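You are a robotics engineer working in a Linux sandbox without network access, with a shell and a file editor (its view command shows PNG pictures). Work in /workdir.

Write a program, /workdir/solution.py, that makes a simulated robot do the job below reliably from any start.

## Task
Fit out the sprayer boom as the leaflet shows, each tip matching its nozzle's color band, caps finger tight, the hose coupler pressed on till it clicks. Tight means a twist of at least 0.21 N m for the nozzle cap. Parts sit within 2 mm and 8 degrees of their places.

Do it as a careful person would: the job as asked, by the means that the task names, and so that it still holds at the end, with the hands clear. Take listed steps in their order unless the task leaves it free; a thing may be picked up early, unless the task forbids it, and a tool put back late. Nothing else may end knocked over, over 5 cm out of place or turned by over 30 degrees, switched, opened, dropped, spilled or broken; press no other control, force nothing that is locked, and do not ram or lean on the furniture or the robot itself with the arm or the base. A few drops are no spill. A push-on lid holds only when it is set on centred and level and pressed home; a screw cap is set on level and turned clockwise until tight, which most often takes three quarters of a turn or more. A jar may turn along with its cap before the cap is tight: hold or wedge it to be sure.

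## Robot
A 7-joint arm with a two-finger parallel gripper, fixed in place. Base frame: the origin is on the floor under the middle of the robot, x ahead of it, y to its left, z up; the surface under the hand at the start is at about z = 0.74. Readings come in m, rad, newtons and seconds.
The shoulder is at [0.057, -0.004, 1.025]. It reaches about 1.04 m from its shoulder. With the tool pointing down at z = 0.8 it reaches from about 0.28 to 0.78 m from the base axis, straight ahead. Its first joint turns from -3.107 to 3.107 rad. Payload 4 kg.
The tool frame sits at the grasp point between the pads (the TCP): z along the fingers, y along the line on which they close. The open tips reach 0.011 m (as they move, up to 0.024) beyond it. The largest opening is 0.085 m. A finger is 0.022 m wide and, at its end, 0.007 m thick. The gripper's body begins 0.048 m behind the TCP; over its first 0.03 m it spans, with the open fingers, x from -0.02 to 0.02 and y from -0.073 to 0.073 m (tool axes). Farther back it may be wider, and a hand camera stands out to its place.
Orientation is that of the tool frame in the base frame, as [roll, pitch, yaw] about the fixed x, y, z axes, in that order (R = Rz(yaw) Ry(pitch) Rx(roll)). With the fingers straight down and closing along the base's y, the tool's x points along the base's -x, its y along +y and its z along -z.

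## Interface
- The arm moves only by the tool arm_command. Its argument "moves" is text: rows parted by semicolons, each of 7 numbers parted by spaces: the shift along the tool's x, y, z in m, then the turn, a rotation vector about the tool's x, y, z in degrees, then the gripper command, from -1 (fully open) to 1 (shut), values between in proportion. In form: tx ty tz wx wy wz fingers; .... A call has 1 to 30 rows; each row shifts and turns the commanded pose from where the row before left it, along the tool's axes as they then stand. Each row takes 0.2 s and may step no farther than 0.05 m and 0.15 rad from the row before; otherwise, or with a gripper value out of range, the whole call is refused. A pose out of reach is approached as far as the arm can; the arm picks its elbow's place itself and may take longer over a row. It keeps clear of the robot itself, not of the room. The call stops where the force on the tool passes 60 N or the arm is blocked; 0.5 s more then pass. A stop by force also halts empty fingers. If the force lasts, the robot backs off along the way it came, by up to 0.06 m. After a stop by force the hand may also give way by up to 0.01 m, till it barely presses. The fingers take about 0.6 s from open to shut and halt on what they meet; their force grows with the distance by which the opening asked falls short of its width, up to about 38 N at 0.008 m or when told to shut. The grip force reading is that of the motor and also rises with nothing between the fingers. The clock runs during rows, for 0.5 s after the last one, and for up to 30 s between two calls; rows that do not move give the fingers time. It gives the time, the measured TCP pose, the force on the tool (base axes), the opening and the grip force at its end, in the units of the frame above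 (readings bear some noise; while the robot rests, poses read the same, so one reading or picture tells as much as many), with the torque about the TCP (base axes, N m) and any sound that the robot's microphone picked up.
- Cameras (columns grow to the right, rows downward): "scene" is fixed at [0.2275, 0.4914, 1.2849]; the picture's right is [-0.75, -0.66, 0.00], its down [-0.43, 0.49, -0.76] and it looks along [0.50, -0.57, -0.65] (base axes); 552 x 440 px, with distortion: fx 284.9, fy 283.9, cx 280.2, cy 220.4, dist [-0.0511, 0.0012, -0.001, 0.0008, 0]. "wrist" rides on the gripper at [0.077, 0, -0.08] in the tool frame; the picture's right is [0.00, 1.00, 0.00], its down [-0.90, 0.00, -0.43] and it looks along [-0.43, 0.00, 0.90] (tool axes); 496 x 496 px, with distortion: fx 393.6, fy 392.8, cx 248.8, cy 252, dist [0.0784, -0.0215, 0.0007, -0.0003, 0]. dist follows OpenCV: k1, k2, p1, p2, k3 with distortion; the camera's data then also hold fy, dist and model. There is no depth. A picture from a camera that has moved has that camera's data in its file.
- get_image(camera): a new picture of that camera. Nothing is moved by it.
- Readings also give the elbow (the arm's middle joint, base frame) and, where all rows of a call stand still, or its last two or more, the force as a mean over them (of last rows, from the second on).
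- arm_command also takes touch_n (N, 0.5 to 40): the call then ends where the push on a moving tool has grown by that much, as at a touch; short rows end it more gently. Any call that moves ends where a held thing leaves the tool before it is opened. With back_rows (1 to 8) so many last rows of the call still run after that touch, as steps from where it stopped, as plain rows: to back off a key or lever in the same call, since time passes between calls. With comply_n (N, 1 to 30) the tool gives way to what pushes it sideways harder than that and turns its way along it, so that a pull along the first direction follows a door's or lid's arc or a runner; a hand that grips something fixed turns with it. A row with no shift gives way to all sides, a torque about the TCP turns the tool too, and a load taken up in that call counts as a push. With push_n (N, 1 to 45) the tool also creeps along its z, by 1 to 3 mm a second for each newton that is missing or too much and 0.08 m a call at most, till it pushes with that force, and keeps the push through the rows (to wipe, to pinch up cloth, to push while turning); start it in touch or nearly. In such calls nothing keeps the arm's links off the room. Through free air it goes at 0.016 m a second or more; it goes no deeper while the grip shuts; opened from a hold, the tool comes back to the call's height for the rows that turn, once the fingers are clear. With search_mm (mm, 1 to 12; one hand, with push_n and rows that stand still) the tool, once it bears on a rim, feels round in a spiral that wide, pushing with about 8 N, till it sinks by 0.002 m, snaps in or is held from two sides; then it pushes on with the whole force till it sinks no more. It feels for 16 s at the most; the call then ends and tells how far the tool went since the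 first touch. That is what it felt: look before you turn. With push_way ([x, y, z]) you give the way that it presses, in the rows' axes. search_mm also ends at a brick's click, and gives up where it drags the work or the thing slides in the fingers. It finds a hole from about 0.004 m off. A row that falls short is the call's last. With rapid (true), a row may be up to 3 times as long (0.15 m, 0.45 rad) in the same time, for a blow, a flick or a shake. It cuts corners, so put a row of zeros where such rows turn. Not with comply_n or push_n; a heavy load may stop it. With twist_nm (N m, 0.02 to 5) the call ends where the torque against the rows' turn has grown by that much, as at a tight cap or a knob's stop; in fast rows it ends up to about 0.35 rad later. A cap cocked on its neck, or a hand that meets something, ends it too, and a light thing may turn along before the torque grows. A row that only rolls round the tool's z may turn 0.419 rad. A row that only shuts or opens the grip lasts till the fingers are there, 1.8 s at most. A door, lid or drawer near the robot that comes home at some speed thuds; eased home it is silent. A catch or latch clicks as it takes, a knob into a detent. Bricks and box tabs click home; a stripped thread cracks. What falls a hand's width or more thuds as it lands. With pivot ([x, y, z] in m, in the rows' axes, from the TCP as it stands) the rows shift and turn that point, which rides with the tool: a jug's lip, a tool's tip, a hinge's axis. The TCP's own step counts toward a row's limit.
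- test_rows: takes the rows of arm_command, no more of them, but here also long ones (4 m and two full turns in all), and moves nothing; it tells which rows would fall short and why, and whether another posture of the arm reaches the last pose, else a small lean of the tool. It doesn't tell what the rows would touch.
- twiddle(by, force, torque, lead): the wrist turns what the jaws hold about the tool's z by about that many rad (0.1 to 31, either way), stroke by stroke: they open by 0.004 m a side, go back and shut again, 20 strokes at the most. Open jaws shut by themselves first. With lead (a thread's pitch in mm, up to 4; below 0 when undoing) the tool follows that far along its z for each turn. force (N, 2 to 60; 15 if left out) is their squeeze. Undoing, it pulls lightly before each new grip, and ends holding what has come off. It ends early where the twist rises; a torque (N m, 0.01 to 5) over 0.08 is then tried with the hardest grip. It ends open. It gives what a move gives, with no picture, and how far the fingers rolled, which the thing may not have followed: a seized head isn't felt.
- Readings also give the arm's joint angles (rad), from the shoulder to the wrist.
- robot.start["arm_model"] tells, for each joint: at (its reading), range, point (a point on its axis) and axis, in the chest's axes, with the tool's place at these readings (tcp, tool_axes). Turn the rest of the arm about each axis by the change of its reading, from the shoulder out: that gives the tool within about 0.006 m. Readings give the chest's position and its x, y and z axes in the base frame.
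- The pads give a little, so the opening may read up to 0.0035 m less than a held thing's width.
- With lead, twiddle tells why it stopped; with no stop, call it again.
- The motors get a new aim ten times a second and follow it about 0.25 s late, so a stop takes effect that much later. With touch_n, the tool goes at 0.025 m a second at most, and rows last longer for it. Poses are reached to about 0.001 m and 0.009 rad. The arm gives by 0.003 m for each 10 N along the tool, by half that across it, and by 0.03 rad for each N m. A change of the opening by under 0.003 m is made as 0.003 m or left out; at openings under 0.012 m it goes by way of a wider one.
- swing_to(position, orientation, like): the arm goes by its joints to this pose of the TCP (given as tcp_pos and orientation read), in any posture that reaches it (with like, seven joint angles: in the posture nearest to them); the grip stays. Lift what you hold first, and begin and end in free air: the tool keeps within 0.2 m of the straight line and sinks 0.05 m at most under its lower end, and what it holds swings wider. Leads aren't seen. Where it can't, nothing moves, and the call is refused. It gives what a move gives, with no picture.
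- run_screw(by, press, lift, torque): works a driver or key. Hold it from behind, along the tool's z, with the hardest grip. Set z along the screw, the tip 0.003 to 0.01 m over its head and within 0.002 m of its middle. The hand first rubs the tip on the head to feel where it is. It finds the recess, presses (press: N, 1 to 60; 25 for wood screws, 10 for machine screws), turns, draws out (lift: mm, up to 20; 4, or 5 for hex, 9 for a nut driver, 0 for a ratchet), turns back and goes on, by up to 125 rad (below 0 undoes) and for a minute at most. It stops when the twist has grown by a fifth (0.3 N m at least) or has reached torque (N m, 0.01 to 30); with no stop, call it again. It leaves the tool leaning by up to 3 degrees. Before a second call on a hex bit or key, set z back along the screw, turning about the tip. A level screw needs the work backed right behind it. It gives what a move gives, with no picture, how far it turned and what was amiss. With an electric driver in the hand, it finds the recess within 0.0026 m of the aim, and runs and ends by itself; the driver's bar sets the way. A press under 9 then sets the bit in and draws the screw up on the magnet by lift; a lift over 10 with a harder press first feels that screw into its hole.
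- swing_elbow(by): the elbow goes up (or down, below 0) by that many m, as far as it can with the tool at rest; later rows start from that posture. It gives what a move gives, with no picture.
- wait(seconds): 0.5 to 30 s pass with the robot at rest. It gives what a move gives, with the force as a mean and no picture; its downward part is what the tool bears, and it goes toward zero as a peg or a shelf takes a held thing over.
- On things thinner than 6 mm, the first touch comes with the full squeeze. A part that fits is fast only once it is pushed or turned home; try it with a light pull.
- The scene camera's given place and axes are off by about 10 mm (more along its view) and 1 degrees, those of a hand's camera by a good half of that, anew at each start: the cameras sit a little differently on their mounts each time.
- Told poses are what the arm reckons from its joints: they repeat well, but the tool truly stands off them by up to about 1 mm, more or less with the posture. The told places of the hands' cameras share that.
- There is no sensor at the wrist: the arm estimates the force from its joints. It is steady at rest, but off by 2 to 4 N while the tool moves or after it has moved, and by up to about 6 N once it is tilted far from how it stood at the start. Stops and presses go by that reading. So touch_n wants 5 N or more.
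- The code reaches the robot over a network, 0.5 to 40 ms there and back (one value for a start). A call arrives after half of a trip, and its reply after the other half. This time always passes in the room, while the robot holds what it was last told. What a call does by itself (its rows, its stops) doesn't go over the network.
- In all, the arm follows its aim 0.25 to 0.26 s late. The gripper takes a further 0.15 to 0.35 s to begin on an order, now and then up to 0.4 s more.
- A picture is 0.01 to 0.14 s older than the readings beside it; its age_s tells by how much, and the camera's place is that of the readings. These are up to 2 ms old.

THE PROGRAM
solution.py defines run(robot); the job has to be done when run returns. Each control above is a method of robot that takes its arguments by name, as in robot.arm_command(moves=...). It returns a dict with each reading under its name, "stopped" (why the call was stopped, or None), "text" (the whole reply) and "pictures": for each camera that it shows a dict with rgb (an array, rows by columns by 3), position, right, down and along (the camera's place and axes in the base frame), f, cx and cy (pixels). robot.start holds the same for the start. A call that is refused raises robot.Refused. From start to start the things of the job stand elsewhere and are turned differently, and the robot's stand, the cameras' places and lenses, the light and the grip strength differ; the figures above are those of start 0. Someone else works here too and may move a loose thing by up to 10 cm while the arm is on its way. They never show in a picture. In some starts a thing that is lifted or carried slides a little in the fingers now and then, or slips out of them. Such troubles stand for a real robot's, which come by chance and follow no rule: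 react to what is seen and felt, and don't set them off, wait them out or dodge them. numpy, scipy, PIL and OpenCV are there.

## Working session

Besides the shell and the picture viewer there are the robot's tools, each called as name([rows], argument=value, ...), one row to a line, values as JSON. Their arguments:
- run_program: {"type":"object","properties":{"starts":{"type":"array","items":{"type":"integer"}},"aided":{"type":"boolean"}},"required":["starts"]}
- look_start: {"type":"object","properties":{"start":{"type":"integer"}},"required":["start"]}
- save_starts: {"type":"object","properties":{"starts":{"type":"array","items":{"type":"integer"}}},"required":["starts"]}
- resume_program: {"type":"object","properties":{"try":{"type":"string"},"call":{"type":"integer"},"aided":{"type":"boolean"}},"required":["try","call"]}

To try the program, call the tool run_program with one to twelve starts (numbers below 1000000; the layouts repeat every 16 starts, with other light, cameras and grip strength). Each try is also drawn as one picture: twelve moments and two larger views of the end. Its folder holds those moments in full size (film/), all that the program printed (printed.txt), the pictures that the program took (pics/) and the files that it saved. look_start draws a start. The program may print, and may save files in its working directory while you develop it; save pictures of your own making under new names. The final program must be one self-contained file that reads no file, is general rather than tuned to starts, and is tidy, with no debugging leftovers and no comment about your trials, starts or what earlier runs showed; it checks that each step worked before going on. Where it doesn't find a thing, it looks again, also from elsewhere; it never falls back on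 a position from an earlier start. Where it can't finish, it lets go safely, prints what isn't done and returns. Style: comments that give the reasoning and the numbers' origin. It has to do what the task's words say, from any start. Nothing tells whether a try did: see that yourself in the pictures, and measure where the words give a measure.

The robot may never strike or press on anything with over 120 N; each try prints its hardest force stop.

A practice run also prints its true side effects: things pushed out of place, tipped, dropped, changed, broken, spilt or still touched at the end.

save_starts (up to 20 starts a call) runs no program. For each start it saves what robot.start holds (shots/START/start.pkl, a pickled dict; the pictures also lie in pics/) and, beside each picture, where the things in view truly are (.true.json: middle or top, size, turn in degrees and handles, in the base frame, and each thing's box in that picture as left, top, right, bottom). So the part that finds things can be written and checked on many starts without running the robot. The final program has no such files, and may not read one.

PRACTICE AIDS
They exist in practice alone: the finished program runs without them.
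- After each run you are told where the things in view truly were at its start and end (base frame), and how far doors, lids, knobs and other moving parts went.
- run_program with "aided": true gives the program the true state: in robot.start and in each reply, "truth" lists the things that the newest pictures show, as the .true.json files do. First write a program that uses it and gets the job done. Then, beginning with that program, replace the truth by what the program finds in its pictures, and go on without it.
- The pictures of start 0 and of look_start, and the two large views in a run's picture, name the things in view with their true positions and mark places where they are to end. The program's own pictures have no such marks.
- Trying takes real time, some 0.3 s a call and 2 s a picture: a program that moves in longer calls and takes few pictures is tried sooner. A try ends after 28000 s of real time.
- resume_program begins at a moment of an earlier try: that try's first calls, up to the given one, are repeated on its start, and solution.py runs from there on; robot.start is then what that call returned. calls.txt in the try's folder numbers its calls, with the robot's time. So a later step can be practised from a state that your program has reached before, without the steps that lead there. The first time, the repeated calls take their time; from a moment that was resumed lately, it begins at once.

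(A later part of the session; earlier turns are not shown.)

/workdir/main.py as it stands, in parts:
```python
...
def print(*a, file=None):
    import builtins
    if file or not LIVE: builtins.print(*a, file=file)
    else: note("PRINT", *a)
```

run_program(starts=[240,256,272,529], aided=true)

```text
start 240: the program ran to its end; ended at 658 s after 517 calls; force stops 0; side effects: none; picture: runs/053_start240/film.png
truly, at the start (base frame, m): nozzle strainer middle [0.417, 0.317, 0.756], turned -97.0 degrees; red spray tip middle [0.446, 0.166, 0.748], turned 163.0 degrees; nozzle strainer middle [0.505, 0.018, 0.756], turned -42.0 degrees; sealing washer middle [0.511, 0.239, 0.769], turned -94.0 degrees; yellow spray tip middle [0.466, 0.094, 0.748], turned -65.0 degrees; nozzle strainer middle [0.5, 0.454, 0.756], turned -38.0 degrees; sealing washer middle [0.509, 0.199, 0.769], turned -94.0 degrees; blue spray tip middle [0.518, 0.076, 0.748], turned 118.0 degrees; nozzle cap middle [0.423, -0.03, 0.748], turned -149.0 degrees; nozzle cap middle [0.336, 0.036, 0.748], turned 30.0 degrees; nozzle cap middle [0.364, -0.037, 0.748], turned -162.0 degrees; hose coupler middle [0.402, 0.051, 0.755], turned -171.0 degrees; leaflet middle [0.768, 0.02, 0.873], turned -82.0 degrees
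truly, at the end (base frame, m): red spray tip middle [0.446, 0.166, 0.748], turned 163.0 degrees; sealing washer middle [0.511, 0.239, 0.769], turned -94.0 degrees; yellow spray tip middle [0.466, 0.094, 0.748], turned -65.0 degrees; nozzle strainer middle [0.5, 0.454, 0.756], turned -38.0 degrees; blue spray tip middle [0.518, 0.076, 0.748], turned 118.0 degrees; nozzle cap middle [0.59, 0.29, 0.828], turned -99.0 degrees; nozzle cap middle [0.336, 0.036, 0.748], turned 30.0 degrees; nozzle cap middle [0.59, -0.09, 0.828], turned -164.0 degrees; hose coupler middle [0.402, 0.051, 0.755], turned -171.0 degrees; nozzle rack middle [0.515, 0.299, 0.756], turned -94.0 degrees

start 256: the program ran to its end; ended at 520 s after 382 calls; force stops 0; side effects: none; picture: runs/053_start256/film.png
truly, at the start (base frame, m): nozzle strainer middle [0.417, 0.317, 0.756], turned -97.0 degrees; sealing washer middle [0.514, 0.279, 0.769], turned -94.0 degrees; red spray tip middle [0.446, 0.166, 0.748], turned 163.0 degrees; nozzle strainer middle [0.505, 0.018, 0.756], turned -42.0 degrees; sealing washer middle [0.511, 0.239, 0.769], turned -94.0 degrees; yellow spray tip middle [0.466, 0.094, 0.748], turned -65.0 degrees; nozzle strainer middle [0.5, 0.454, 0.756], turned -38.0 degrees; sealing washer middle [0.509, 0.199, 0.769], turned -94.0 degrees; blue spray tip middle [0.518, 0.076, 0.748], turned 118.0 degrees; nozzle cap middle [0.423, -0.03, 0.748], turned -149.0 degrees; nozzle cap middle [0.336, 0.036, 0.748], turned 30.0 degrees; nozzle cap middle [0.364, -0.037, 0.748], turned -162.0 degrees; hose coupler middle [0.402, 0.051, 0.755], turned -171.0 degrees; nozzle rack middle [0.515, 0.299, 0.756], turned -94.0 degrees
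truly, at the end (base frame, m): sealing washer middle [0.514, 0.279, 0.769], turned -94.0 degrees; red spray tip middle [0.446, 0.166, 0.748], turned 163.0 degrees; sealing washer middle [0.59, -0.09, 0.84], turned -145.0 degrees; yellow spray tip middle [0.466, 0.094, 0.748], turned -65.0 degrees; blue spray tip middle [0.518, 0.076, 0.748], turned 118.0 degrees; nozzle cap middle [0.59, 0.1, 0.828], turned -88.0 degrees; nozzle cap middle [0.59, 0.29, 0.828], turned 50.0 degrees; nozzle cap middle [0.59, -0.09, 0.828], turned -167.0 degrees; hose coupler middle [0.402, 0.051, 0.755], turned -171.0 degrees; nozzle rack middle [0.515, 0.299, 0.756], turned -94.0 degrees

start 272: the program ran to its end; ended at 434 s after 263 calls; force stops 0; side effects: none; picture: runs/053_start272/film.png
truly, at the start (base frame, m): nozzle strainer middle [0.416, 0.317, 0.756], turned -97.0 degrees; sealing washer middle [0.514, 0.279, 0.769], turned -94.0 degrees; red spray tip middle [0.446, 0.166, 0.748], turned 163.0 degrees; nozzle strainer middle [0.505, 0.018, 0.756], turned -42.0 degrees; sealing washer middle [0.511, 0.24, 0.769], turned -94.0 degrees; yellow spray tip middle [0.466, 0.094, 0.748], turned -65.0 degrees; nozzle strainer middle [0.5, 0.455, 0.756], turned -38.0 degrees; blue spray tip middle [0.518, 0.076, 0.748], turned 118.0 degrees; nozzle cap middle [0.423, -0.03, 0.748], turned -149.0 degrees; nozzle cap middle [0.336, 0.036, 0.748], turned 30.0 degrees; nozzle cap middle [0.364, -0.036, 0.748], turned -162.0 degrees; hose coupler middle [0.402, 0.051, 0.755], turned -171.0 degrees; nozzle rack middle [0.515, 0.299, 0.756], turned -94.0 degrees
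truly, at the end (base frame, m): nozzle strainer middle [0.59, 0.1, 0.822], turned -128.0 degrees; red spray tip middle [0.446, 0.166, 0.748], turned 163.0 degrees; sealing washer middle [0.59, -0.089, 0.84], turned -145.0 degrees; yellow spray tip middle [0.466, 0.094, 0.748], turned -65.0 degrees; sealing washer middle [0.589, 0.102, 0.84], turned -125.0 degrees; blue spray tip middle [0.518, 0.076, 0.748], turned 118.0 degrees; nozzle cap middle [0.59, -0.09, 0.828], turned -153.0 degrees; nozzle cap middle [0.59, 0.29, 0.828], turned 47.0 degrees; nozzle cap middle [0.59, 0.1, 0.828], turned -121.0 degrees; hose coupler middle [0.402, 0.051, 0.755], turned -171.0 degrees; nozzle rack middle [0.515, 0.299, 0.756], turned -94.0 degrees

start 529: the program ran to its end; ended at 444 s after 255 calls; force stops 0; side effects: none; picture: runs/053_start529/film.png
truly, at the start (base frame, m): nozzle strainer middle [0.333, -0.627, 0.756], turned 90.0 degrees; sealing washer middle [0.402, -0.554, 0.769], turned 178.0 degrees; red spray tip middle [0.267, -0.527, 0.748], turned 99.0 degrees; nozzle strainer middle [0.224, -0.672, 0.764], turned -135.0 degrees; sealing washer middle [0.362, -0.552, 0.769], turned 178.0 degrees; yellow spray tip middle [0.206, -0.547, 0.748], turned 26.0 degrees; nozzle strainer middle [0.495, -0.494, 0.756], turned 14.0 degrees; sealing washer middle [0.322, -0.55, 0.769], turned 178.0 degrees; nozzle cap middle [0.4, -0.48, 0.748], turned 161.0 degrees; nozzle cap middle [0.01, -0.566, 0.748], turned -151.0 degrees; nozzle cap middle [0.148, -0.5, 0.748], turned -55.0 degrees; hose coupler middle [0.239, -0.611, 0.755], turned 27.0 degrees; nozzle rack middle [0.422, -0.554, 0.756], turned 178.0 degrees
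truly, at the end (base frame, m): nozzle cap middle [0.06, -0.69, 0.828], turned 126.0 degrees; nozzle cap middle [0.44, -0.69, 0.828], turned -116.0 degrees; nozzle cap middle [0.25, -0.69, 0.828], turned -51.0 degrees; hose coupler middle [0.239, -0.611, 0.755], turned 27.0 degrees; nozzle rack middle [0.422, -0.554, 0.756], turned 178.0 degrees
```

```bash
cd /workdir && python - <<'E'
import glob,re,collections
D=collections.defaultdict(list)
for f in sorted(glob.glob('runs/053*/log.txt')):
    for l in open(f):
        m=re.match(r'DROP (\S+) (\S+) \[(\S+), (\S+)\] (.*)',l)
        if m:
            D[m[1]].append(m[3]+('/'+m[4] if m[4]!='0' else ''))
            if '], 0)' not in m[5]: print(f[14:17],l.strip())
        elif l.startswith(('TROUBLE','NOHOLD','boom')): print(f[14:17],l.strip()[:90])
for k,v in D.items(): print(k,len(v),' '.join(v))
E
```

```text
240 boom [0.     0.     0.7027 0.     0.711  0.     0.6781 0.0709 0.    ]
240 TROUBLE the cap is not where it was seen
256 boom [0.     0.     0.6721 0.     0.6972 0.     0.6714 0.0906 0.    ]
256 NOHOLD
256 TROUBLE the strainer is not between the pads
272 boom [0.     0.     0.6814 0.     0.72   0.     0.6764 0.0521 0.0014]
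272 NOHOLD
272 NOHOLD
272 NOHOLD
529 boom [0.     0.     0.6547 0.     0.6924 0.     0.6683 0.0102 0.    ]
529 NOHOLD
529 NOHOLD
529 TROUBLE the cap has slid in the fingers
0 9 2 -1 1 1 2 2 -2 1 -1
2 24 1 -1 -1 -1 0 0 0 0 0/1 0/-1 0 -1/-1 1 -1 0 -1 0/-1 0/-1 0 0 -1/-1 1 0 -1
1 23 0 0 0 1 0 0 -1/-1 0 1 0/-1 0/-1 0 0/1 0 5 4 0 -3 1 1/1 -1/-1 1 0
12 21 0 1 0 0 0 0 0 -1 1 0 1 1 0 0 0 0 0 0 1 0 0
3 19 0 1 1 1 0 1 0 0 -1 -1 3/1 -2 1 0 0 0 0 4/1 0
6 24 0 -1 1 0 0 -1 0 -1 0 0 0 1 0 0/1 0 0 0 0 1 0 0 0 0 0/2
```

```bash
cd /workdir && sh final.sh && wc -l solution.py && awk 'length>120 {print FILENAME": "FNR": "length}' src/* solution.py; ls runs | tail -3; cat final.sh
```

```text
1782 solution.py
8
1782 solution.py
src/20_arm.py: 43: 125
src/20_arm.py: 101: 168
src/37_fit.py: 52: 129
src/37_fit.py: 123: 135
src/50_bench.py: 87: 124
src/50_bench.py: 137: 122
src/50_bench.py: 193: 127
src/60_plan.py: 176: 122
src/60_plan.py: 186: 122
src/70_job.py: 157: 233
solution.py: 139: 125
solution.py: 601: 129
solution.py: 672: 135
solution.py: 795: 124
solution.py: 843: 122
solution.py: 899: 127
solution.py: 1188: 122
solution.py: 1198: 122
053_start256
053_start272
053_start529
cd /workdir; cat src/[0-9]*.py | grep -vE '^\s*(note|keep|stash)\(' > solution.py
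python -m py_compile solution.py && grep -nE '(^|[^_])\b(note|keep|stash)\(' solution.py; wc -l solution.py; awk 'length>120' solution.py | wc -l
```

```bash
cd /workdir && cat src/70_job*
```

```text
# --------------------------------------------------------------------- job

# Heights of a part's foot over the rim of its nozzle or the top of the inlet:
# where it is centred, still clear of the seat; where it is set on; where it is
# home. Cap and coupler are then pushed on lightly; a washer is left to drop in.
Heights = collections.namedtuple("Heights", "clear set_on home push")
HEIGHTS = {shape: Heights(*np.array(heights) * MM) for shape, heights in {
    STRAINER: (-24.5, -27, -38, 0.3), WASHER: (2.5, 0, -6, -0.6), CAP: (2, -8, -12.3, 3), COUPLER: (3, -17, -19, 3),
    **{tip: (0.5, -2.2, -2.2, 0.3) for tip in TIPS.values()}}.items()}
THREAD = 3.2 * TURN       # from setting a cap on till it is tight
THREAD_PITCH = 1.5 * MM
STALL = 18 * DEG          # the hand runs on by up to this much before a stop takes effect
TIGHT = 0.4               # N m: the 0.21 asked, with room for the error of the reading
PRESS = 54                # N: over the 45 that a push fit may take, under the arm's stop at 60
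WEAK_FIT = 0.36           # half hidden or in shade, a part at its place still fits with 0.45 or more
MOST_TRIES = 10


class Step:
    """A part to be put on a seat."""

    def __init__(self, shape, seat):
        self.shape, self.seat, self.heights = shape, seat, HEIGHTS[shape]
        self.part = Body(shape, seat.at(self.heights.home))
        self.stance = None    # set while a part may be on the seat
        self.turned = 0.0     # how far a cap has been screwed on
        self.tries = 0

    def __str__(self):
        return f"the {self.shape.name} on the {self.seat.shape.name}"


class Fitter(Scout):
    """Puts the parts on the boom, checks each, and mends what went wrong."""

    def __init__(self, robot):
        super().__init__(robot)
        self.planner = None
        self.steps = []
        self.lost = {}        # for a shape, where a part of it was last known to be

    # ---- taking and letting go

    @property
    def held(self):
        return self.grip.part.carried(self.arm.p, self.arm.axes)

    def relocate(self, body, view, span, others):
        """Shifts a body level to where one picture shows it. Returns whether it shows."""
        trial = body.carried()
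        seek(trial, [view], span, others=others)
        quality = fit([trial], [view], [2, 2, 0, 0, 0, 5 * body.lying], others=others) * painted(trial, [view], others)
        note("  relocate", len(KEPT) - 1, body.shape.name, quality, (trial.p - body.p) / MM)
        # Less proof is needed that it has stayed than that it has moved.
        shows = quality > (WEAK_FIT if apart(trial.p, body.p) < MM else GOOD_FIT)
        if shows:
            body.p, body.axes = trial.p, trial.axes
        return shows

    def take(self, stance):
        arm, bench, grip, part = self.arm, self.bench, stance.grip, stance.body
        arm.width = stance.opening
        self.travel(*stance.pose(HOVER))
        if not self.relocate(part, self.snap(), 6 * MM, bench.near(part.p, [part])):
            self.planner.failed.append(stance.pose())
            self.miss(part, "is not where it was seen")
        if not arm.settle(*stance.pose(), grip.point, 0.4 * MM):
            self.planner.failed.append(stance.pose())
            raise Trouble(f"the fingers met something on the way to the {part.shape.name}")
        if stance.lift:       # to get round a thin part, the pads have to rest on the top
            arm.move(arm.aim_p - (stance.lift + 0.5 * MM) * UP)
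        inside = part.carried(-arm.axes.T @ arm.p, arm.axes.T)
        # About 20 N hold a light part; what is turned or pressed needs the full 38 N.
        arm.set_opening(grip.least_width - (9 if part.shape in (CAP, COUPLER) else 4) * MM)
        note("  opening", arm.opening / MM, arm.reading["finger_force"], inside.p / MM - grip.part.p / MM)
        # The pads give a little, and a loose washer squashes by 3 mm.
        if not (arm.holds() and grip.least_width - 3.5 * MM < arm.opening < grip.width + 1.5 * MM):
            arm.set_opening(stance.opening)
            self.planner.failed.append(stance.pose())
            self.miss(part, "is not between the pads")
        grip.shut_on(inside)
        self.grip = grip
        bench.loose.remove(part)
        if not self.rise():
            raise Trouble(f"the {part.shape.name} did not come up")

    def miss(self, part, why):
        self.bench.loose = [other for other in self.bench.loose if other is not part]
        self.lost[part.shape] = part.middle
        raise Trouble(f"the {part.shape.name} {why}")

    def rise(self):
        arm = self.arm
        return arm.move(*arm.within_reach(arm.aim_p + HOVER * UP, arm.aim_axes), step=12 * MM)

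    def let_go(self, opening):
        """Eases the grip before it opens, since squeezed rubber springs back."""
        for width in [*(self.arm.opening + np.array([-0.7, 2.5]) * MM if self.grip else ()), opening]:
            self.arm.set_opening(width)
        self.grip = None
        self.rise()

    def set_aside(self, transfer):
        take, give = transfer.take, transfer.give
        note(" detour", take.grip.pitch / DEG, take.grip.point[0], take.cost, give.cost, give.body.p, give.body.axis)
        self.take(take)
        self.travel(*give.pose(HOVER))
        self.arm.feel_to(*give.pose())
        self.let_go(give.opening)
        if give.body.lying:   # it may have rolled or tipped over
            self.search(give.body.shape, give.body.middle)
        else:
            self.bench.loose.append(give.body)

    def put_down(self):
        """Puts the held part on a free spot, by feel, since its place in the fingers is in doubt."""
        arm, stance = self.arm, self.planner.put_away(self.grip)
        with contextlib.suppress(Trouble):
            if stance:
                self.travel(*stance.pose(HOVER))
        if arm.holds():
            arm.feel_to(at_height(arm.aim_p, self.bench.table))

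    def free_hand(self, step):
        """After a mishap: puts down what is held, or notes where it fell."""
        arm = self.arm
        if self.grip:
            if arm.holds():
                self.put_down()
            self.lost[step.shape] = self.held.middle
            if apart(self.held.middle, step.seat.p) > 0.04:
                step.stance = None
        self.let_go(arm.opening + 10 * MM if self.grip else arm.width)

    # ---- fitting

    def fetch(self, step):
        """Takes a part for a step, and returns the stance in which it is to be set on."""
        bench, shape, seat = self.bench, step.shape, step.seat
        if shape in self.lost or not bench.parts(shape):
            self.search(shape, self.lost.pop(shape, seat.p))
        goal = Body(shape, seat.at(step.heights.set_on))
        for detours in itertools.count():
            if not bench.parts(shape):
                step.tries += MOST_TRIES // 3       # a few searches of the whole bench are enough
                raise Trouble(f"no {shape.name} is to be seen")
            transfer = cheapest(self.planner.direct(part, goal, seat) for part in bench.parts(shape))
            cramped = transfer.take.cost if transfer else np.inf
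            # A part that is upside down takes two quarter turns, and one more move if it is cramped.
            detour = cramped > 3 and detours < 3 and cheapest(
                self.planner.detour(part, goal, seat) for part in bench.parts(shape))
            if detour and detour.take.cost < cramped - 2:
                self.set_aside(detour)
            elif transfer:
                note(f"{step}", "cost", transfer.cost, "pitch", round(transfer.take.grip.pitch / DEG), "off", transfer.take.grip.point[0], transfer.take.body.p, transfer.take.cost, transfer.give.cost, "lift", transfer.give.lift / MM)
                self.take(transfer.take)
                return transfer.give
            else:
                self.miss(bench.parts(shape)[0], "lies where it cannot be taken")

    def set_on(self, step):
        """Carries the held part over its seat, checks both from there, centres
        the part and lowers it by feel."""
        arm, stance, seat = self.arm, step.stance, step.seat
        self.travel(*stance.pose(HOVER))
        view, part, seen = self.snap(), self.held, seat.carried()
        stash("over", self, seat)
        part.shape = SHADED.get(part.shape, part.shape)
        quality = fit([part], [view], [1, 1, 0, 0, 0, 0], frame=arm.axes)
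        note("  held", quality, (part.p - self.held.p) @ arm.axes / MM)
        # If a part never looks right against this background, feeling has to do.
        if step.tries <= MOST_TRIES // 2 and (quality < WEAK_FIT or np.linalg.norm(part.p - self.held.p) > 1.5 * MM):
            raise Trouble(f"the {step.shape.name} has slid in the fingers")
        self.relocate(seen, view, 0, [part, *self.bench.fitted_on(seat)])
        if apart(seen.p, seat.p) < 1.5 * MM:
            stance.body.p = at_height(seen.p, stance.body.p[2])
        way = step.heights.clear - step.heights.set_on
        centred = arm.settle(*stance.pose(way), self.grip.point, 0.25 * MM)
        if centred:
            arm.move(arm.aim_p - (way + step.heights.push) * UP, step=way / 5, touch_n=12)
        note("  set", centred, (self.held.p - stance.body.p - stance.lift * UP) / MM, arm.force)
        if not (centred and arm.holds() and self.held.p[2] < stance.body.p[2] + stance.lift + 4 * MM):
            if step.shape is CAP:
                self.bench.fitted.remove(self.bench.fitted_on(seat)[-1])        # the tip is checked anew
            raise Trouble(f"the {step.shape.name} did not go onto its seat")

    def sits(self, step, views):
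        """Whether the pictures show the part level and at home."""
        part = step.part.carried()
        quality = fit([part], views, [1, 1, 0, 0, 0, 0], others=[step.seat, *self.bench.fitted_on(step.seat)])
        note("  sits", len(KEPT) - 1, len(views), quality, (part.p - step.part.p) / MM)
        stash("seated", self, step.seat, step.part)
        return quality > GOOD_FIT and apart(part.p, step.part.p) < 1.5 * MM

    def nudge(self, step):
        """Closes the fingers to a part's width over its seat, along two lines
        that cross. A part that has caught on the rim then drops in."""
        arm, grip = self.arm, step.stance.grip
        stances = [step.stance, *filter(None, self.planner.stances(grip, step.stance.body, True, step.seat))]
        for stance in min(itertools.product(stances, stances), key=lambda pair: (
                pair[0].cost + pair[1].cost - 10 * abs(np.sin(pair[0].heading - pair[1].heading)))):
            self.straddle(stance)
            arm.set_opening(grip.width + 2 * MM)
            self.let_go(grip.width + 12 * MM)

    def straddle(self, stance):
        """Sets the fingers, wide apart, just over a seat."""
        self.arm.width = stance.grip.width + 25 * MM
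        self.travel(*stance.pose(HOVER))
        self.arm.settle(*stance.pose(0.8 * MM), stance.grip.point)

    def clear_seat(self, step):
        """Shuts the fingers over a seat and takes off what stands askew there.
        Returns whether they met a part that a light pull does not move."""
        arm, stance = self.arm, step.stance
        self.straddle(stance)
        # For cap and coupler the pads are beside the seat, which they must not grip.
        arm.set_opening(stance.grip.width - 5 * MM if step.shape in (CAP, COUPLER) else 0)
        note("  fish", arm.opening / MM)
        met = arm.holds()
        if met and arm.move(arm.aim_p + 10 * MM * UP, step=2 * MM, touch_n=12):
            self.grip, step.stance = stance.grip, None
            raise Trouble(f"the {step.shape.name} stood askew")
        self.let_go(stance.opening)
        return met

    def start_over(self, step):
        step.stance = None
        self.miss(step.part, "is not on its seat")

    def look_at_seat(self, step):
        return self.look_round(step.seat.p, 0.17, -10 * DEG)

    def check_seated(self, step):
        """For a strainer, washer or tip, which drop home by their weight."""
        self.travel(*step.stance.pose(HOVER))
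        if self.sits(step, [self.snap()]) or self.sits(step, self.look_at_seat(step)):
            return
        self.nudge(step)
        note("TROUBLE nudged")
        if self.sits(step, self.look_at_seat(step)):
            return
        self.clear_seat(step)
        # Nothing stands over the rim now: a part that shows in the bore is in.
        if painted(step.part, self.look_at_seat(step), [step.seat]) < 0.7:
            self.start_over(step)

    def twist(self, step, run):
        """Turns the cap along a run of stances, and goes back with open fingers.
        Returns the angle turned, or None if the fingers found no cap."""
        arm, first = self.arm, run[0]
        cap, opening = first.body, arm.width
        if not arm.on_aim():      # shutting off centre on a fixed thing would wrench it
            arm.aim_here()
            if not arm.settle(*first.pose(), first.grip.point):
                raise Trouble("the fingers met something beside the cap")
        start = arm.roll(cap.p, heading_and_lean(arm.axes)[0])
        arm.set_opening(first.grip.width - 12 * MM)
        if arm.reading["stopped"] or abs(arm.opening - first.grip.width) > 3.5 * MM:
            note("  no cap", arm.opening / MM)
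            arm.set_opening(opening)
            return None
        # The hand bears down by 1 mm, about 3 N, and follows the thread.
        arm.follow([stance.pose((stance.heading - first.heading) / TURN * THREAD_PITCH - MM) for stance in run],
                   twist_nm=TIGHT)
        angle = start - arm.roll(cap.p, heading_and_lean(arm.axes)[0])
        arm.set_opening(opening)
        step.turned += angle
        note("  turns", step.turned / TURN, round(angle / DEG))
        cap.p = step.seat.at(max(step.heights.home, step.heights.set_on - step.turned / TURN * THREAD_PITCH))
        arm.follow([stance.pose() for stance in run[int(abs(angle) / HEADING_STEP)::-1] + [first]])
        return angle

    def tighten(self, step):
        """Screws the cap down. Noise in the torque reading now and then stops a
        free stroke, so only three strokes in a row that stall at once count."""
        arm = self.arm
        run = self.planner.stroke(step.stance.body, step.seat)
        note("  stroke", run[0].grip.pitch / DEG, len(run))
        arm.width = min(stance.opening for stance in run)
        self.travel(*run[0].pose(HOVER))
        found, stalls = arm.settle(*run[0].pose(), run[0].grip.point), 0
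        while found and stalls < 3 and step.turned < THREAD + TURN:
            angle = self.twist(step, run)
            found = angle is not None
            stalls = stalls + 1 if found and angle < STALL else 0
        if stalls == 3 and step.turned > THREAD - TURN:
            self.rise()
            return
        if stalls == 3:       # tight a whole turn early, the cap is cocked and is backed off
            arm.follow([stance.pose() for stance in run + run[-1:]])
            for _ in range(int((step.turned + TURN / 3) / HEADING_STEP / (len(run) - 1)) + 1):
                self.twist(step, run[::-1])
        self.rise()
        # A cap that is fast a whole turn past the thread's end has let the pads
        # slip, which takes twice the twist asked.
        if not (self.clear_seat(step) and step.turned >= THREAD + TURN):
            self.start_over(step)

    def press_home(self, step):
        """Presses the coupler straight down till it clicks."""
        arm = self.arm
        if not self.grip:
            if self.clear_seat(step) and arm.clicked:
                return
            self.start_over(step)
        for _ in range(16):
            if not arm.clicked:
                arm.bear(PRESS)
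                note("  press", (self.held.p - step.part.p) / MM, arm.force, arm.reading.get("heard"))
        for _ in range(8):
            arm.bear(0)
        note("  eased", (self.held.p - step.part.p) / MM, arm.force, arm.reading.get("heard"))
        if not arm.clicked:
            raise Trouble("the coupler did not click")
        self.let_go(step.stance.opening)

    def do(self, step):
        if not step.stance:
            step.stance, step.turned = self.fetch(step), 0.0
            self.arm.clicked = False
            self.set_on(step)
            if step.shape is not COUPLER:
                self.let_go(step.stance.opening)
        {CAP: self.tighten, COUPLER: self.press_home}.get(step.shape, self.check_seated)(step)
        self.lost.pop(step.shape, None)
        self.bench.fitted.append(step.part)

    def undone(self):
        return [step for step in self.steps if step.part not in self.bench.fitted]

    def fit_out(self):
        self.survey()
        self.planner = Planner(self.arm, self.bench, self.mount)
        # The leaflet's order: the red nozzle, then the other two together, then the coupler.
        self.steps = [Step(shape or TIPS[colour], self.bench.nozzles[colour])
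                      for colours in (["red"], ["blue", "yellow"])
                      for shape in (STRAINER, WASHER, None, CAP) for colour in colours]
        self.steps.append(Step(COUPLER, self.bench.inlet))
        while self.undone():
            step = self.undone()[0]
            step.tries += 1
            try:
                self.do(step)
            except Trouble as trouble:
                note("TROUBLE", trouble)
                self.free_hand(step)
                if step.tries >= MOST_TRIES:
                    raise
                print(f"Trying again, since {trouble}.")


def run(robot):
    fitter = Fitter(robot)
    try:
        fitter.fit_out()
        print("The boom is fitted out.")
    except (Trouble, robot.Refused) as trouble:
        print(f"Giving up, since {trouble}. Not done: {', '.join(map(str, fitter.undone())) or 'the whole job'}.")
    fitter.rise()
```

run_program(starts=[600,601,602,603,604,605,606,607,608,609,610,611])

```text
start 600: the program ran to its end; ended at 1265 s after 549 calls; force stops 0; side effects: none; picture: runs/054_start600/film.png
truly, at the start (base frame, m): nozzle strainer middle [0.598, 0.331, 0.756], turned 125.0 degrees; sealing washer middle [0.52, 0.4, 0.769], turned -90.0 degrees; red spray tip middle [0.435, -0.01, 0.748], turned -44.0 degrees; nozzle strainer middle [0.434, 0.406, 0.756], turned -22.0 degrees; sealing washer middle [0.52, 0.36, 0.769], turned -90.0 degrees; yellow spray tip middle [0.461, 0.207, 0.748], turned 108.0 degrees; nozzle strainer middle [0.61, 0.252, 0.764], turned -30.0 degrees; sealing washer middle [0.52, 0.32, 0.769], turned -90.0 degrees; blue spray tip middle [0.578, 0.451, 0.748], turned 173.0 degrees; nozzle cap middle [0.547, -0.002, 0.748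], turned -1.0 degrees; nozzle cap middle [0.458, 0.277, 0.748], turned -133.0 degrees; nozzle cap middle [0.502, -0.08, 0.748], turned -128.0 degrees; hose coupler middle [0.544, 0.104, 0.755], turned -131.0 degrees; bump knob middle [0.46, -0.32, 0.751], turned -90.0 degrees
truly, at the end (base frame, m): red spray tip middle [0.64, 0.44, 0.834], turned -5.0 degrees; blue spray tip middle [0.64, 0.06, 0.834], turned -9.0 degrees; nozzle cap middle [0.64, 0.44, 0.824], turned 125.0 degrees; nozzle cap middle [0.64, 0.06, 0.824], turned 163.0 degrees; hose coupler middle [0.64, 0.155, 0.821], turned 110.0 degrees; leaflet middle [0.863, 0.255, 0.873], turned -83.0 degrees; nozzle rack middle [0.52, 0.42, 0.756], turned -90.0 degrees
Trying again, since the yellow tip did not come up.
The boom is fitted out.

start 601: the program ran to its end; ended at 1513 s after 666 calls; force stops 0; side effects: none; picture: runs/054_start601/film.png
truly, at the start (base frame, m): nozzle strainer middle [0.523, 0.491, 0.756], turned 142.0 degrees; sealing washer middle [0.464, 0.361, 0.769], turned -89.0 degrees; red spray tip middle [0.362, 0.079, 0.748], turned -131.0 degrees; nozzle strainer middle [0.488, 0.138, 0.756], turned -76.0 degrees; sealing washer middle [0.465, 0.321, 0.769], turned -89.0 degrees; yellow spray tip middle [0.525, 0.353, 0.748], turned 170.0 degrees; nozzle strainer middle [0.388, 0.452, 0.756], turned 52.0 degrees; sealing washer middle [0.465, 0.281, 0.769], turned -89.0 degrees; blue spray tip middle [0.659, 0.233, 0.748], turned -44.0 degrees; nozzle cap middle [0.448, 0.089, 0.748], turned -67.0 degrees; nozzle cap middle [0.458, 0.002, 0.748], turned -31.0 degrees; nozzle cap middle [0.379, 0.003, 0.748], turned 90.0 degrees; hose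 coupler middle [0.356, 0.317, 0.755], turned -95.0 degrees
truly, at the end (base frame, m): red spray tip middle [0.59, 0.39, 0.834], turned -115.0 degrees; yellow spray tip middle [0.59, 0.2, 0.834], turned 24.0 degrees; nozzle cap middle [0.59, 0.39, 0.824], turned -90.0 degrees; nozzle cap middle [0.59, 0.2, 0.824], turned -57.0 degrees; nozzle cap middle [0.59, 0.01, 0.824], turned 26.0 degrees; hose coupler middle [0.59, 0.105, 0.821], turned -42.0 degrees; leaflet middle [0.827, 0.112, 0.873], turned -97.0 degrees; nozzle rack middle [0.464, 0.381, 0.756], turned -89.0 degrees
Trying again, since a move ended early (stopped in row 9: the held thing left the tool; the commanded pose is now the measured one).
Trying again, since the washer is not on its seat.
Trying again, since a move ended early (stopped in row 14: the held thing left the tool; the commanded pose is now the measured one).
Trying again, since the washer is not on its seat.
Trying again, since the washer did not come up.
The boom is fitted out.

start 602: the program ran to its end; ended at 1316 s after 573 calls; force stops 0; side effects: none; picture: runs/054_start602/film.png
truly, at the start (base frame, m): nozzle strainer middle [0.671, 0.412, 0.756], turned 72.0 degrees; sealing washer middle [0.476, 0.251, 0.769], turned -85.0 degrees; red spray tip middle [0.356, -0.052, 0.748], turned 98.0 degrees; nozzle strainer middle [0.352, 0.254, 0.756], turned -26.0 degrees; sealing washer middle [0.479, 0.211, 0.769], turned -85.0 degrees; yellow spray tip middle [0.487, 0.076, 0.748], turned 158.0 degrees; nozzle strainer middle [0.373, 0.194, 0.756], turned 74.0 degrees; sealing washer middle [0.483, 0.171, 0.769], turned -85.0 degrees; blue spray tip middle [0.534, 0.339, 0.748], turned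 167.0 degrees; nozzle cap middle [0.36, 0.06, 0.748], turned -177.0 degrees; nozzle cap middle [0.613, -0.147, 0.748], turned -142.0 degrees; nozzle cap middle [0.436, -0.164, 0.748], turned 144.0 degrees; hose coupler middle [0.488, -0.026, 0.755], turned 36.0 degrees; nozzle rack middle [0.474, 0.271, 0.756], turned -85.0 degrees
truly, at the end (base frame, m): blue spray tip middle [0.59, -0.04, 0.834], turned -15.0 degrees; nozzle cap middle [0.59, 0.34, 0.824], turned 154.0 degrees; nozzle cap middle [0.59, 0.15, 0.824], turned -174.0 degrees; nozzle cap middle [0.59, -0.04, 0.824], turned 82.0 degrees; hose coupler middle [0.59, 0.055, 0.821], turned 130.0 degrees; nozzle rack middle [0.474, 0.271, 0.756], turned -85.0 degrees; leaflet middle [0.809, 0.27, 0.873], turned -92.0 degrees
Trying again, since the washer is not on its seat.
The boom is fitted out.

start 603: the program ran to its end; ended at 1171 s after 538 calls; force stops 0; side effects: none; picture: runs/054_start603/film.png
truly, at the start (base frame, m): red spray tip middle [0.689, 0.294, 0.748], turned 14.0 degrees; sealing washer middle [0.633, 0.327, 0.769], turned -87.0 degrees; yellow spray tip middle [0.554, -0.004, 0.748], turned 151.0 degrees; nozzle strainer middle [0.654, 0.139, 0.756], turned -46.0 degrees; sealing washer middle [0.635, 0.287, 0.769], turned -87.0 degrees; blue spray tip middle [0.535, 0.062, 0.748], turned 131.0 degrees; nozzle cap middle [0.671, -0.053, 0.748], turned -167.0 degrees; nozzle cap middle [0.527, 0.307, 0.748], turned 45.0 degrees; nozzle cap middle [0.511, 0.127, 0.748], turned 122.0 degrees; hose coupler middle [0.637, 0.196, 0.755], turned -95.0 degrees
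truly, at the end (base frame, m): red spray tip middle [0.74, 0.39, 0.834], turned 30.0 degrees; yellow spray tip middle [0.739, 0.201, 0.834], turned 155.0 degrees; nozzle cap middle [0.74, 0.2, 0.824], turned 121.0 degrees; nozzle cap middle [0.74, 0.01, 0.824], turned -83.0 degrees; nozzle cap middle [0.74, 0.39, 0.824], turned 35.0 degrees; hose coupler middle [0.74, 0.105, 0.821], turned -126.0 degrees; leaflet middle [0.958, 0.203, 0.873], turned -107.0 degrees; nozzle rack middle [0.63, 0.387, 0.756], turned -87.0 degrees
The boom is fitted out.

start 604: the program ran to its end; ended at 1068 s after 468 calls; force stops 0; side effects: none; picture: runs/054_start604/film.png
truly, at the start (base frame, m): nozzle strainer middle [0.387, -0.39, 0.756], turned 154.0 degrees; sealing washer middle [0.323, -0.473, 0.769], turned 179.0 degrees; red spray tip middle [0.232, -0.413, 0.748], turned -160.0 degrees; nozzle strainer middle [0.267, -0.571, 0.764], turned 163.0 degrees; sealing washer middle [0.283, -0.472, 0.769], turned 179.0 degrees; yellow spray tip middle [-0.045, -0.459, 0.748], turned 39.0 degrees; nozzle strainer middle [0.271, -0.534, 0.756], turned -75.0 degrees; sealing washer middle [0.243, -0.472, 0.769], turned 179.0 degrees; blue spray tip middle [0.314, -0.342, 0.748], turned -26.0 degrees; nozzle cap middle [0.319, -0.538, 0.748], turned 175.0 degrees; nozzle cap middle [0.157, -0.498, 0.748], turned 80.0 degrees; nozzle cap middle [0.218, -0.362, 0.748], turned 141.0 degrees; hose coupler middle [0.08, -0.433, 0.755], turned 18.0 degrees; bump knob middle [-0.37, -0.41, 0.751], turned 180.0 degrees; wound spool middle [-0.45, -0.5, 0.765], turned -180.0 degrees; leaflet middle [0.098, -0.78, 0.873], turned 170.0 degrees
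truly, at the end (base frame, m): red spray tip middle [0.39, -0.59, 0.834], turned -160.0 degrees; yellow spray tip middle [0.2, -0.59, 0.834], turned 52.0 degrees; blue spray tip middle [0.01, -0.59, 0.834], turned -74.0 degrees; nozzle cap middle [0.2, -0.59, 0.824], turned 122.0 degrees; nozzle cap middle [0.01, -0.59, 0.824], turned 70.0 degrees; nozzle cap middle [0.39, -0.59, 0.824], turned 89.0 degrees; hose coupler middle [0.105, -0.59, 0.821], turned 144.0 degrees; leaflet middle [0.098, -0.78, 0.873], turned 170.0 degrees; nozzle rack middle [0.343, -0.474, 0.756], turned 179.0 degrees
The boom is fitted out.

start 605: the program ran to its end; ended at 1029 s after 458 calls; force stops 0; side effects: none; picture: runs/054_start605/film.png
truly, at the start (base frame, m): nozzle strainer middle [0.446, 0.415, 0.756], turned 168.0 degrees; sealing washer middle [0.57, 0.25, 0.769], turned -90.0 degrees; red spray tip middle [0.576, 0.116, 0.748], turned -145.0 degrees; nozzle strainer middle [0.768, 0.157, 0.756], turned -27.0 degrees; sealing washer middle [0.57, 0.21, 0.769], turned -90.0 degrees; yellow spray tip middle [0.465, 0.191, 0.748], turned -83.0 degrees; nozzle strainer middle [0.666, 0.421, 0.756], turned -131.0 degrees; sealing washer middle [0.57, 0.17, 0.769], turned -90.0 degrees; blue spray tip middle [0.594, 0.024, 0.748], turned 32.0 degrees; nozzle cap middle [0.634, 0.214, 0.748], turned -163.0 degrees; nozzle cap middle [0.605, -0.03, 0.748], turned -164.0 degrees; nozzle cap middle [0.533, -0.035, 0.748], turned -172.0 degrees; hose coupler middle [0.624, -0.173, 0.755], turned -94.0 degrees; nozzle rack middle [0.57, 0.27, 0.756], turned -90.0 degrees
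truly, at the end (base frame, m): blue spray tip middle [0.69, -0.09, 0.834], turned 17.0 degrees; nozzle cap middle [0.69, 0.1, 0.824], turned 152.0 degrees; nozzle cap middle [0.69, -0.09, 0.824], turned 136.0 degrees; nozzle cap middle [0.69, 0.29, 0.824], turned 171.0 degrees; hose coupler middle [0.69, 0.005, 0.821], turned 126.0 degrees; leaflet middle [0.91, 0.113, 0.873], turned -89.0 degrees; nozzle rack middle [0.57, 0.27, 0.756], turned -90.0 degrees
The boom is fitted out.

start 606: the program ran to its end; ended at 1334 s after 619 calls; force stops 0; side effects: none; picture: runs/054_start606/film.png
truly, at the start (base frame, m): nozzle strainer middle [0.457, 0.31, 0.756], turned -115.0 degrees; sealing washer middle [0.571, 0.247, 0.769], turned -85.0 degrees; red spray tip middle [0.528, -0.259, 0.748], turned 55.0 degrees; nozzle strainer middle [0.635, 0.237, 0.756], turned -36.0 degrees; sealing washer middle [0.574, 0.207, 0.769], turned -85.0 degrees; yellow spray tip middle [0.466, 0.252, 0.748], turned 69.0 degrees; nozzle strainer middle [0.62, -0.049, 0.756], turned -172.0 degrees; blue spray tip middle [0.572, 0.034, 0.748], turned -27.0 degrees; nozzle cap middle [0.477, -0.112, 0.748], turned 103.0 degrees; nozzle cap middle [0.506, 0.021, 0.748], turned 1.0 degrees; nozzle cap middle [0.542, -0.048, 0.748], turned 103.0 degrees; hose coupler middle [0.477, -0.048, 0.755], turned 9.0 degrees; nozzle rack middle [0.569, 0.267, 0.756], turned -85.0 degrees
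truly, at the end (base frame, m): blue spray tip middle [0.69, -0.09, 0.834], turned -42.0 degrees; nozzle cap middle [0.69, 0.1, 0.824], turned 102.0 degrees; nozzle cap middle [0.69, -0.09, 0.824], turned -88.0 degrees; nozzle cap middle [0.69, 0.29, 0.824], turned 42.0 degrees; hose coupler middle [0.69, 0.005, 0.821], turned 111.0 degrees; leaflet middle [0.907, 0.154, 0.873], turned -90.0 degrees; nozzle rack middle [0.569, 0.267, 0.756], turned -85.0 degrees
Trying again, since the washer is not on its seat.
The boom is fitted out.

start 607: the program ran to its end; ended at 1292 s after 556 calls; force stops 0; side effects: none; picture: runs/054_start607/film.png
truly, at the start (base frame, m): nozzle strainer middle [0.604, -0.024, 0.756], turned 31.0 degrees; red spray tip middle [0.49, -0.098, 0.748], turned 53.0 degrees; nozzle strainer middle [0.451, 0.367, 0.756], turned 53.0 degrees; yellow spray tip middle [0.566, 0.069, 0.748], turned -85.0 degrees; nozzle strainer middle [0.561, 0.184, 0.756], turned 69.0 degrees; blue spray tip middle [0.604, 0.029, 0.748], turned -42.0 degrees; nozzle cap middle [0.598, 0.12, 0.748], turned -66.0 degrees; nozzle cap middle [0.468, 0.258, 0.748], turned -16.0 degrees; nozzle cap middle [0.489, 0.047, 0.748], turned -125.0 degrees; hose coupler middle [0.621, -0.147, 0.755], turned -23.0 degrees
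truly, at the end (base frame, m): blue spray tip middle [0.69, -0.04, 0.834], turned -58.0 degrees; nozzle cap middle [0.69, 0.15, 0.824], turned -93.0 degrees; nozzle cap middle [0.69, -0.04, 0.824], turned -113.0 degrees; nozzle cap middle [0.69, 0.34, 0.824], turned 170.0 degrees; hose coupler middle [0.69, 0.055, 0.821], turned 137.0 degrees; leaflet middle [0.887, 0.149, 0.873], turned -90.0 degrees; nozzle rack middle [0.555, 0.345, 0.756], turned -93.0 degrees
Trying again, since the red tip is not where it was seen.
Trying again, since the coupler has slid in the fingers.
The boom is fitted out.

start 608: the program ran to its end; ended at 1201 s after 528 calls; force stops 0; side effects: none; picture: runs/054_start608/film.png
truly, at the start (base frame, m): nozzle strainer middle [0.417, 0.317, 0.756], turned -97.0 degrees; sealing washer middle [0.514, 0.279, 0.769], turned -94.0 degrees; red spray tip middle [0.446, 0.166, 0.748], turned 163.0 degrees; nozzle strainer middle [0.505, 0.018, 0.756], turned -42.0 degrees; sealing washer middle [0.511, 0.239, 0.769], turned -94.0 degrees; yellow spray tip middle [0.466, 0.094, 0.748], turned -65.0 degrees; nozzle strainer middle [0.5, 0.454, 0.756], turned -38.0 degrees; sealing washer middle [0.509, 0.199, 0.769], turned -94.0 degrees; blue spray tip middle [0.518, 0.076, 0.748], turned 118.0 degrees; nozzle cap middle [0.423, -0.03, 0.748], turned -149.0 degrees; nozzle cap middle [0.336, 0.036, 0.748], turned 30.0 degrees; nozzle cap middle [0.364, -0.037, 0.748], turned -162.0 degrees; hose coupler middle [0.402, 0.051, 0.755], turned -171.0 degrees; bump knob middle [0.41, -0.47, 0.751], turned -90.0 degrees; wound spool middle [0.5, -0.55, 0.765], turned -90.0 degrees
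truly, at the end (base frame, m): red spray tip middle [0.591, 0.29, 0.834], turned 156.0 degrees; blue spray tip middle [0.59, -0.09, 0.834], turned 20.0 degrees; nozzle cap middle [0.59, 0.29, 0.824], turned 170.0 degrees; nozzle cap middle [0.59, 0.1, 0.824], turned -3.0 degrees; nozzle cap middle [0.59, -0.09, 0.824], turned 132.0 degrees; hose coupler middle [0.59, 0.005, 0.821], turned 113.0 degrees; leaflet middle [0.768, 0.02, 0.873], turned -82.0 degrees; nozzle rack middle [0.515, 0.299, 0.756], turned -94.0 degrees
Trying again, since the yellow tip is not between the pads.
The boom is fitted out.

start 609: the program ran to its end; ended at 1198 s after 526 calls; force stops 0; side effects: none; picture: runs/054_start609/film.png
truly, at the start (base frame, m): nozzle strainer middle [0.333, -0.627, 0.756], turned 90.0 degrees; red spray tip middle [0.267, -0.527, 0.748], turned 99.0 degrees; nozzle strainer middle [0.224, -0.672, 0.764], turned -135.0 degrees; sealing washer middle [0.362, -0.552, 0.769], turned 178.0 degrees; yellow spray tip middle [0.206, -0.547, 0.748], turned 26.0 degrees; nozzle strainer middle [0.495, -0.494, 0.756], turned 14.0 degrees; sealing washer middle [0.322, -0.55, 0.769], turned 178.0 degrees; nozzle cap middle [0.4, -0.48, 0.748], turned 161.0 degrees; nozzle cap middle [0.01, -0.566, 0.748], turned -151.0 degrees; nozzle cap middle [0.148, -0.5, 0.748], turned -55.0 degrees; hose coupler middle [0.239, -0.611, 0.755], turned 27.0 degrees
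truly, at the end (base frame, m): blue spray tip middle [0.06, -0.689, 0.834], turned -100.0 degrees; nozzle cap middle [0.25, -0.69, 0.824], turned 71.0 degrees; nozzle cap middle [0.06, -0.69, 0.824], turned 164.0 degrees; nozzle cap middle [0.44, -0.69, 0.824], turned -115.0 degrees; hose coupler middle [0.155, -0.69, 0.821], turned 38.0 degrees; leaflet middle [0.333, -0.897, 0.873], turned 177.0 degrees; nozzle rack middle [0.422, -0.554, 0.756], turned 178.0 degrees
The boom is fitted out.

start 610: the program ran to its end; ended at 1129 s after 492 calls; force stops 0; side effects: none; picture: runs/054_start610/film.png
truly, at the start (base frame, m): nozzle strainer middle [0.478, 0.26, 0.756], turned -36.0 degrees; red spray tip middle [0.52, -0.082, 0.748], turned -172.0 degrees; nozzle strainer middle [0.557, 0.162, 0.756], turned -33.0 degrees; yellow spray tip middle [0.61, -0.038, 0.748], turned -82.0 degrees; nozzle strainer middle [0.493, 0.329, 0.756], turned -11.0 degrees; blue spray tip middle [0.553, -0.133, 0.748], turned -134.0 degrees; nozzle cap middle [0.488, -0.181, 0.748], turned -136.0 degrees; nozzle cap middle [0.484, 0.114, 0.748], turned 13.0 degrees; nozzle cap middle [0.693, -0.207, 0.748], turned 24.0 degrees; hose coupler middle [0.641, 0.108, 0.755], turned 66.0 degrees
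truly, at the end (base frame, m): blue spray tip middle [0.691, -0.09, 0.834], turned -135.0 degrees; nozzle cap middle [0.69, -0.09, 0.824], turned -170.0 degrees; nozzle cap middle [0.69, 0.29, 0.824], turned -23.0 degrees; nozzle cap middle [0.69, 0.1, 0.824], turned 2.0 degrees; hose coupler middle [0.69, 0.005, 0.821], turned 130.0 degrees; leaflet middle [0.915, 0.055, 0.873], turned -92.0 degrees; nozzle rack middle [0.617, 0.341, 0.756], turned -108.0 degrees
The boom is fitted out.

start 611: the program ran to its end; ended at 1402 s after 623 calls; force stops 0; side effects: none; picture: runs/054_start611/film.png
truly, at the start (base frame, m): sealing washer middle [0.646, 0.339, 0.769], turned -96.0 degrees; red spray tip middle [0.634, 0.133, 0.748], turned -163.0 degrees; nozzle strainer middle [0.626, 0.2, 0.756], turned 107.0 degrees; sealing washer middle [0.642, 0.299, 0.769], turned -96.0 degrees; yellow spray tip middle [0.517, 0.254, 0.748], turned 151.0 degrees; nozzle strainer middle [0.543, 0.419, 0.756], turned 114.0 degrees; sealing washer middle [0.638, 0.259, 0.769], turned -96.0 degrees; blue spray tip middle [0.537, 0.012, 0.748], turned -98.0 degrees; nozzle cap middle [0.581, 0.066, 0.748], turned 178.0 degrees; nozzle cap middle [0.554, -0.097, 0.748], turned -163.0 degrees; nozzle cap middle [0.579, 0.13, 0.748], turned -128.0 degrees; hose coupler middle [0.65, -0.162, 0.755], turned 173.0 degrees
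truly, at the end (base frame, m): blue spray tip middle [0.74, -0.04, 0.834], turned -111.0 degrees; nozzle cap middle [0.74, -0.04, 0.824], turned 97.0 degrees; nozzle cap middle [0.74, 0.15, 0.824], turned 101.0 degrees; hose coupler middle [0.74, 0.055, 0.821], turned 128.0 degrees; leaflet middle [0.964, 0.158, 0.873], turned -82.0 degrees; nozzle rack middle [0.648, 0.358, 0.756], turned -96.0 degrees
Trying again, since the washer is not on its seat.
Trying again, since the cap has slid in the fingers.
The boom is fitted out.
```

```bash
cd /workdir && cp solution.py fallback_054.py && ls runs/054_start600 runs/054_start600/film && ls runs/054_start600/pics | wc -l && head -5 runs/054_start600/calls.txt && cat runs/054_start601/printed.txt
```

```text
runs/054_start600:
calls.txt
film
film.png
pics
printed.txt
solution.py

runs/054_start600/film:
00_0s.png
01_34s.png
02_81s.png
03_151s.png
04_214s.png
05_300s.png
06_420s.png
07_583s.png
08_805s.png
09_948s.png
10_1120s.png
11_1265s.png
146
1 0.9 s arm_command
2 1.0 s get_image
3 10.9 s swing_to
4 15.4 s arm_command
5 15.4 s get_image
Trying again, since a move ended early (stopped in row 9: the held thing left the tool; the commanded pose is now the measured one).
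Trying again, since the washer is not on its seat.
Trying again, since a move ended early (stopped in row 14: the held thing left the tool; the commanded pose is now the measured one).
Trying again, since the washer is not on its seat.
Trying again, since the washer did not come up.
The boom is fitted out.
```

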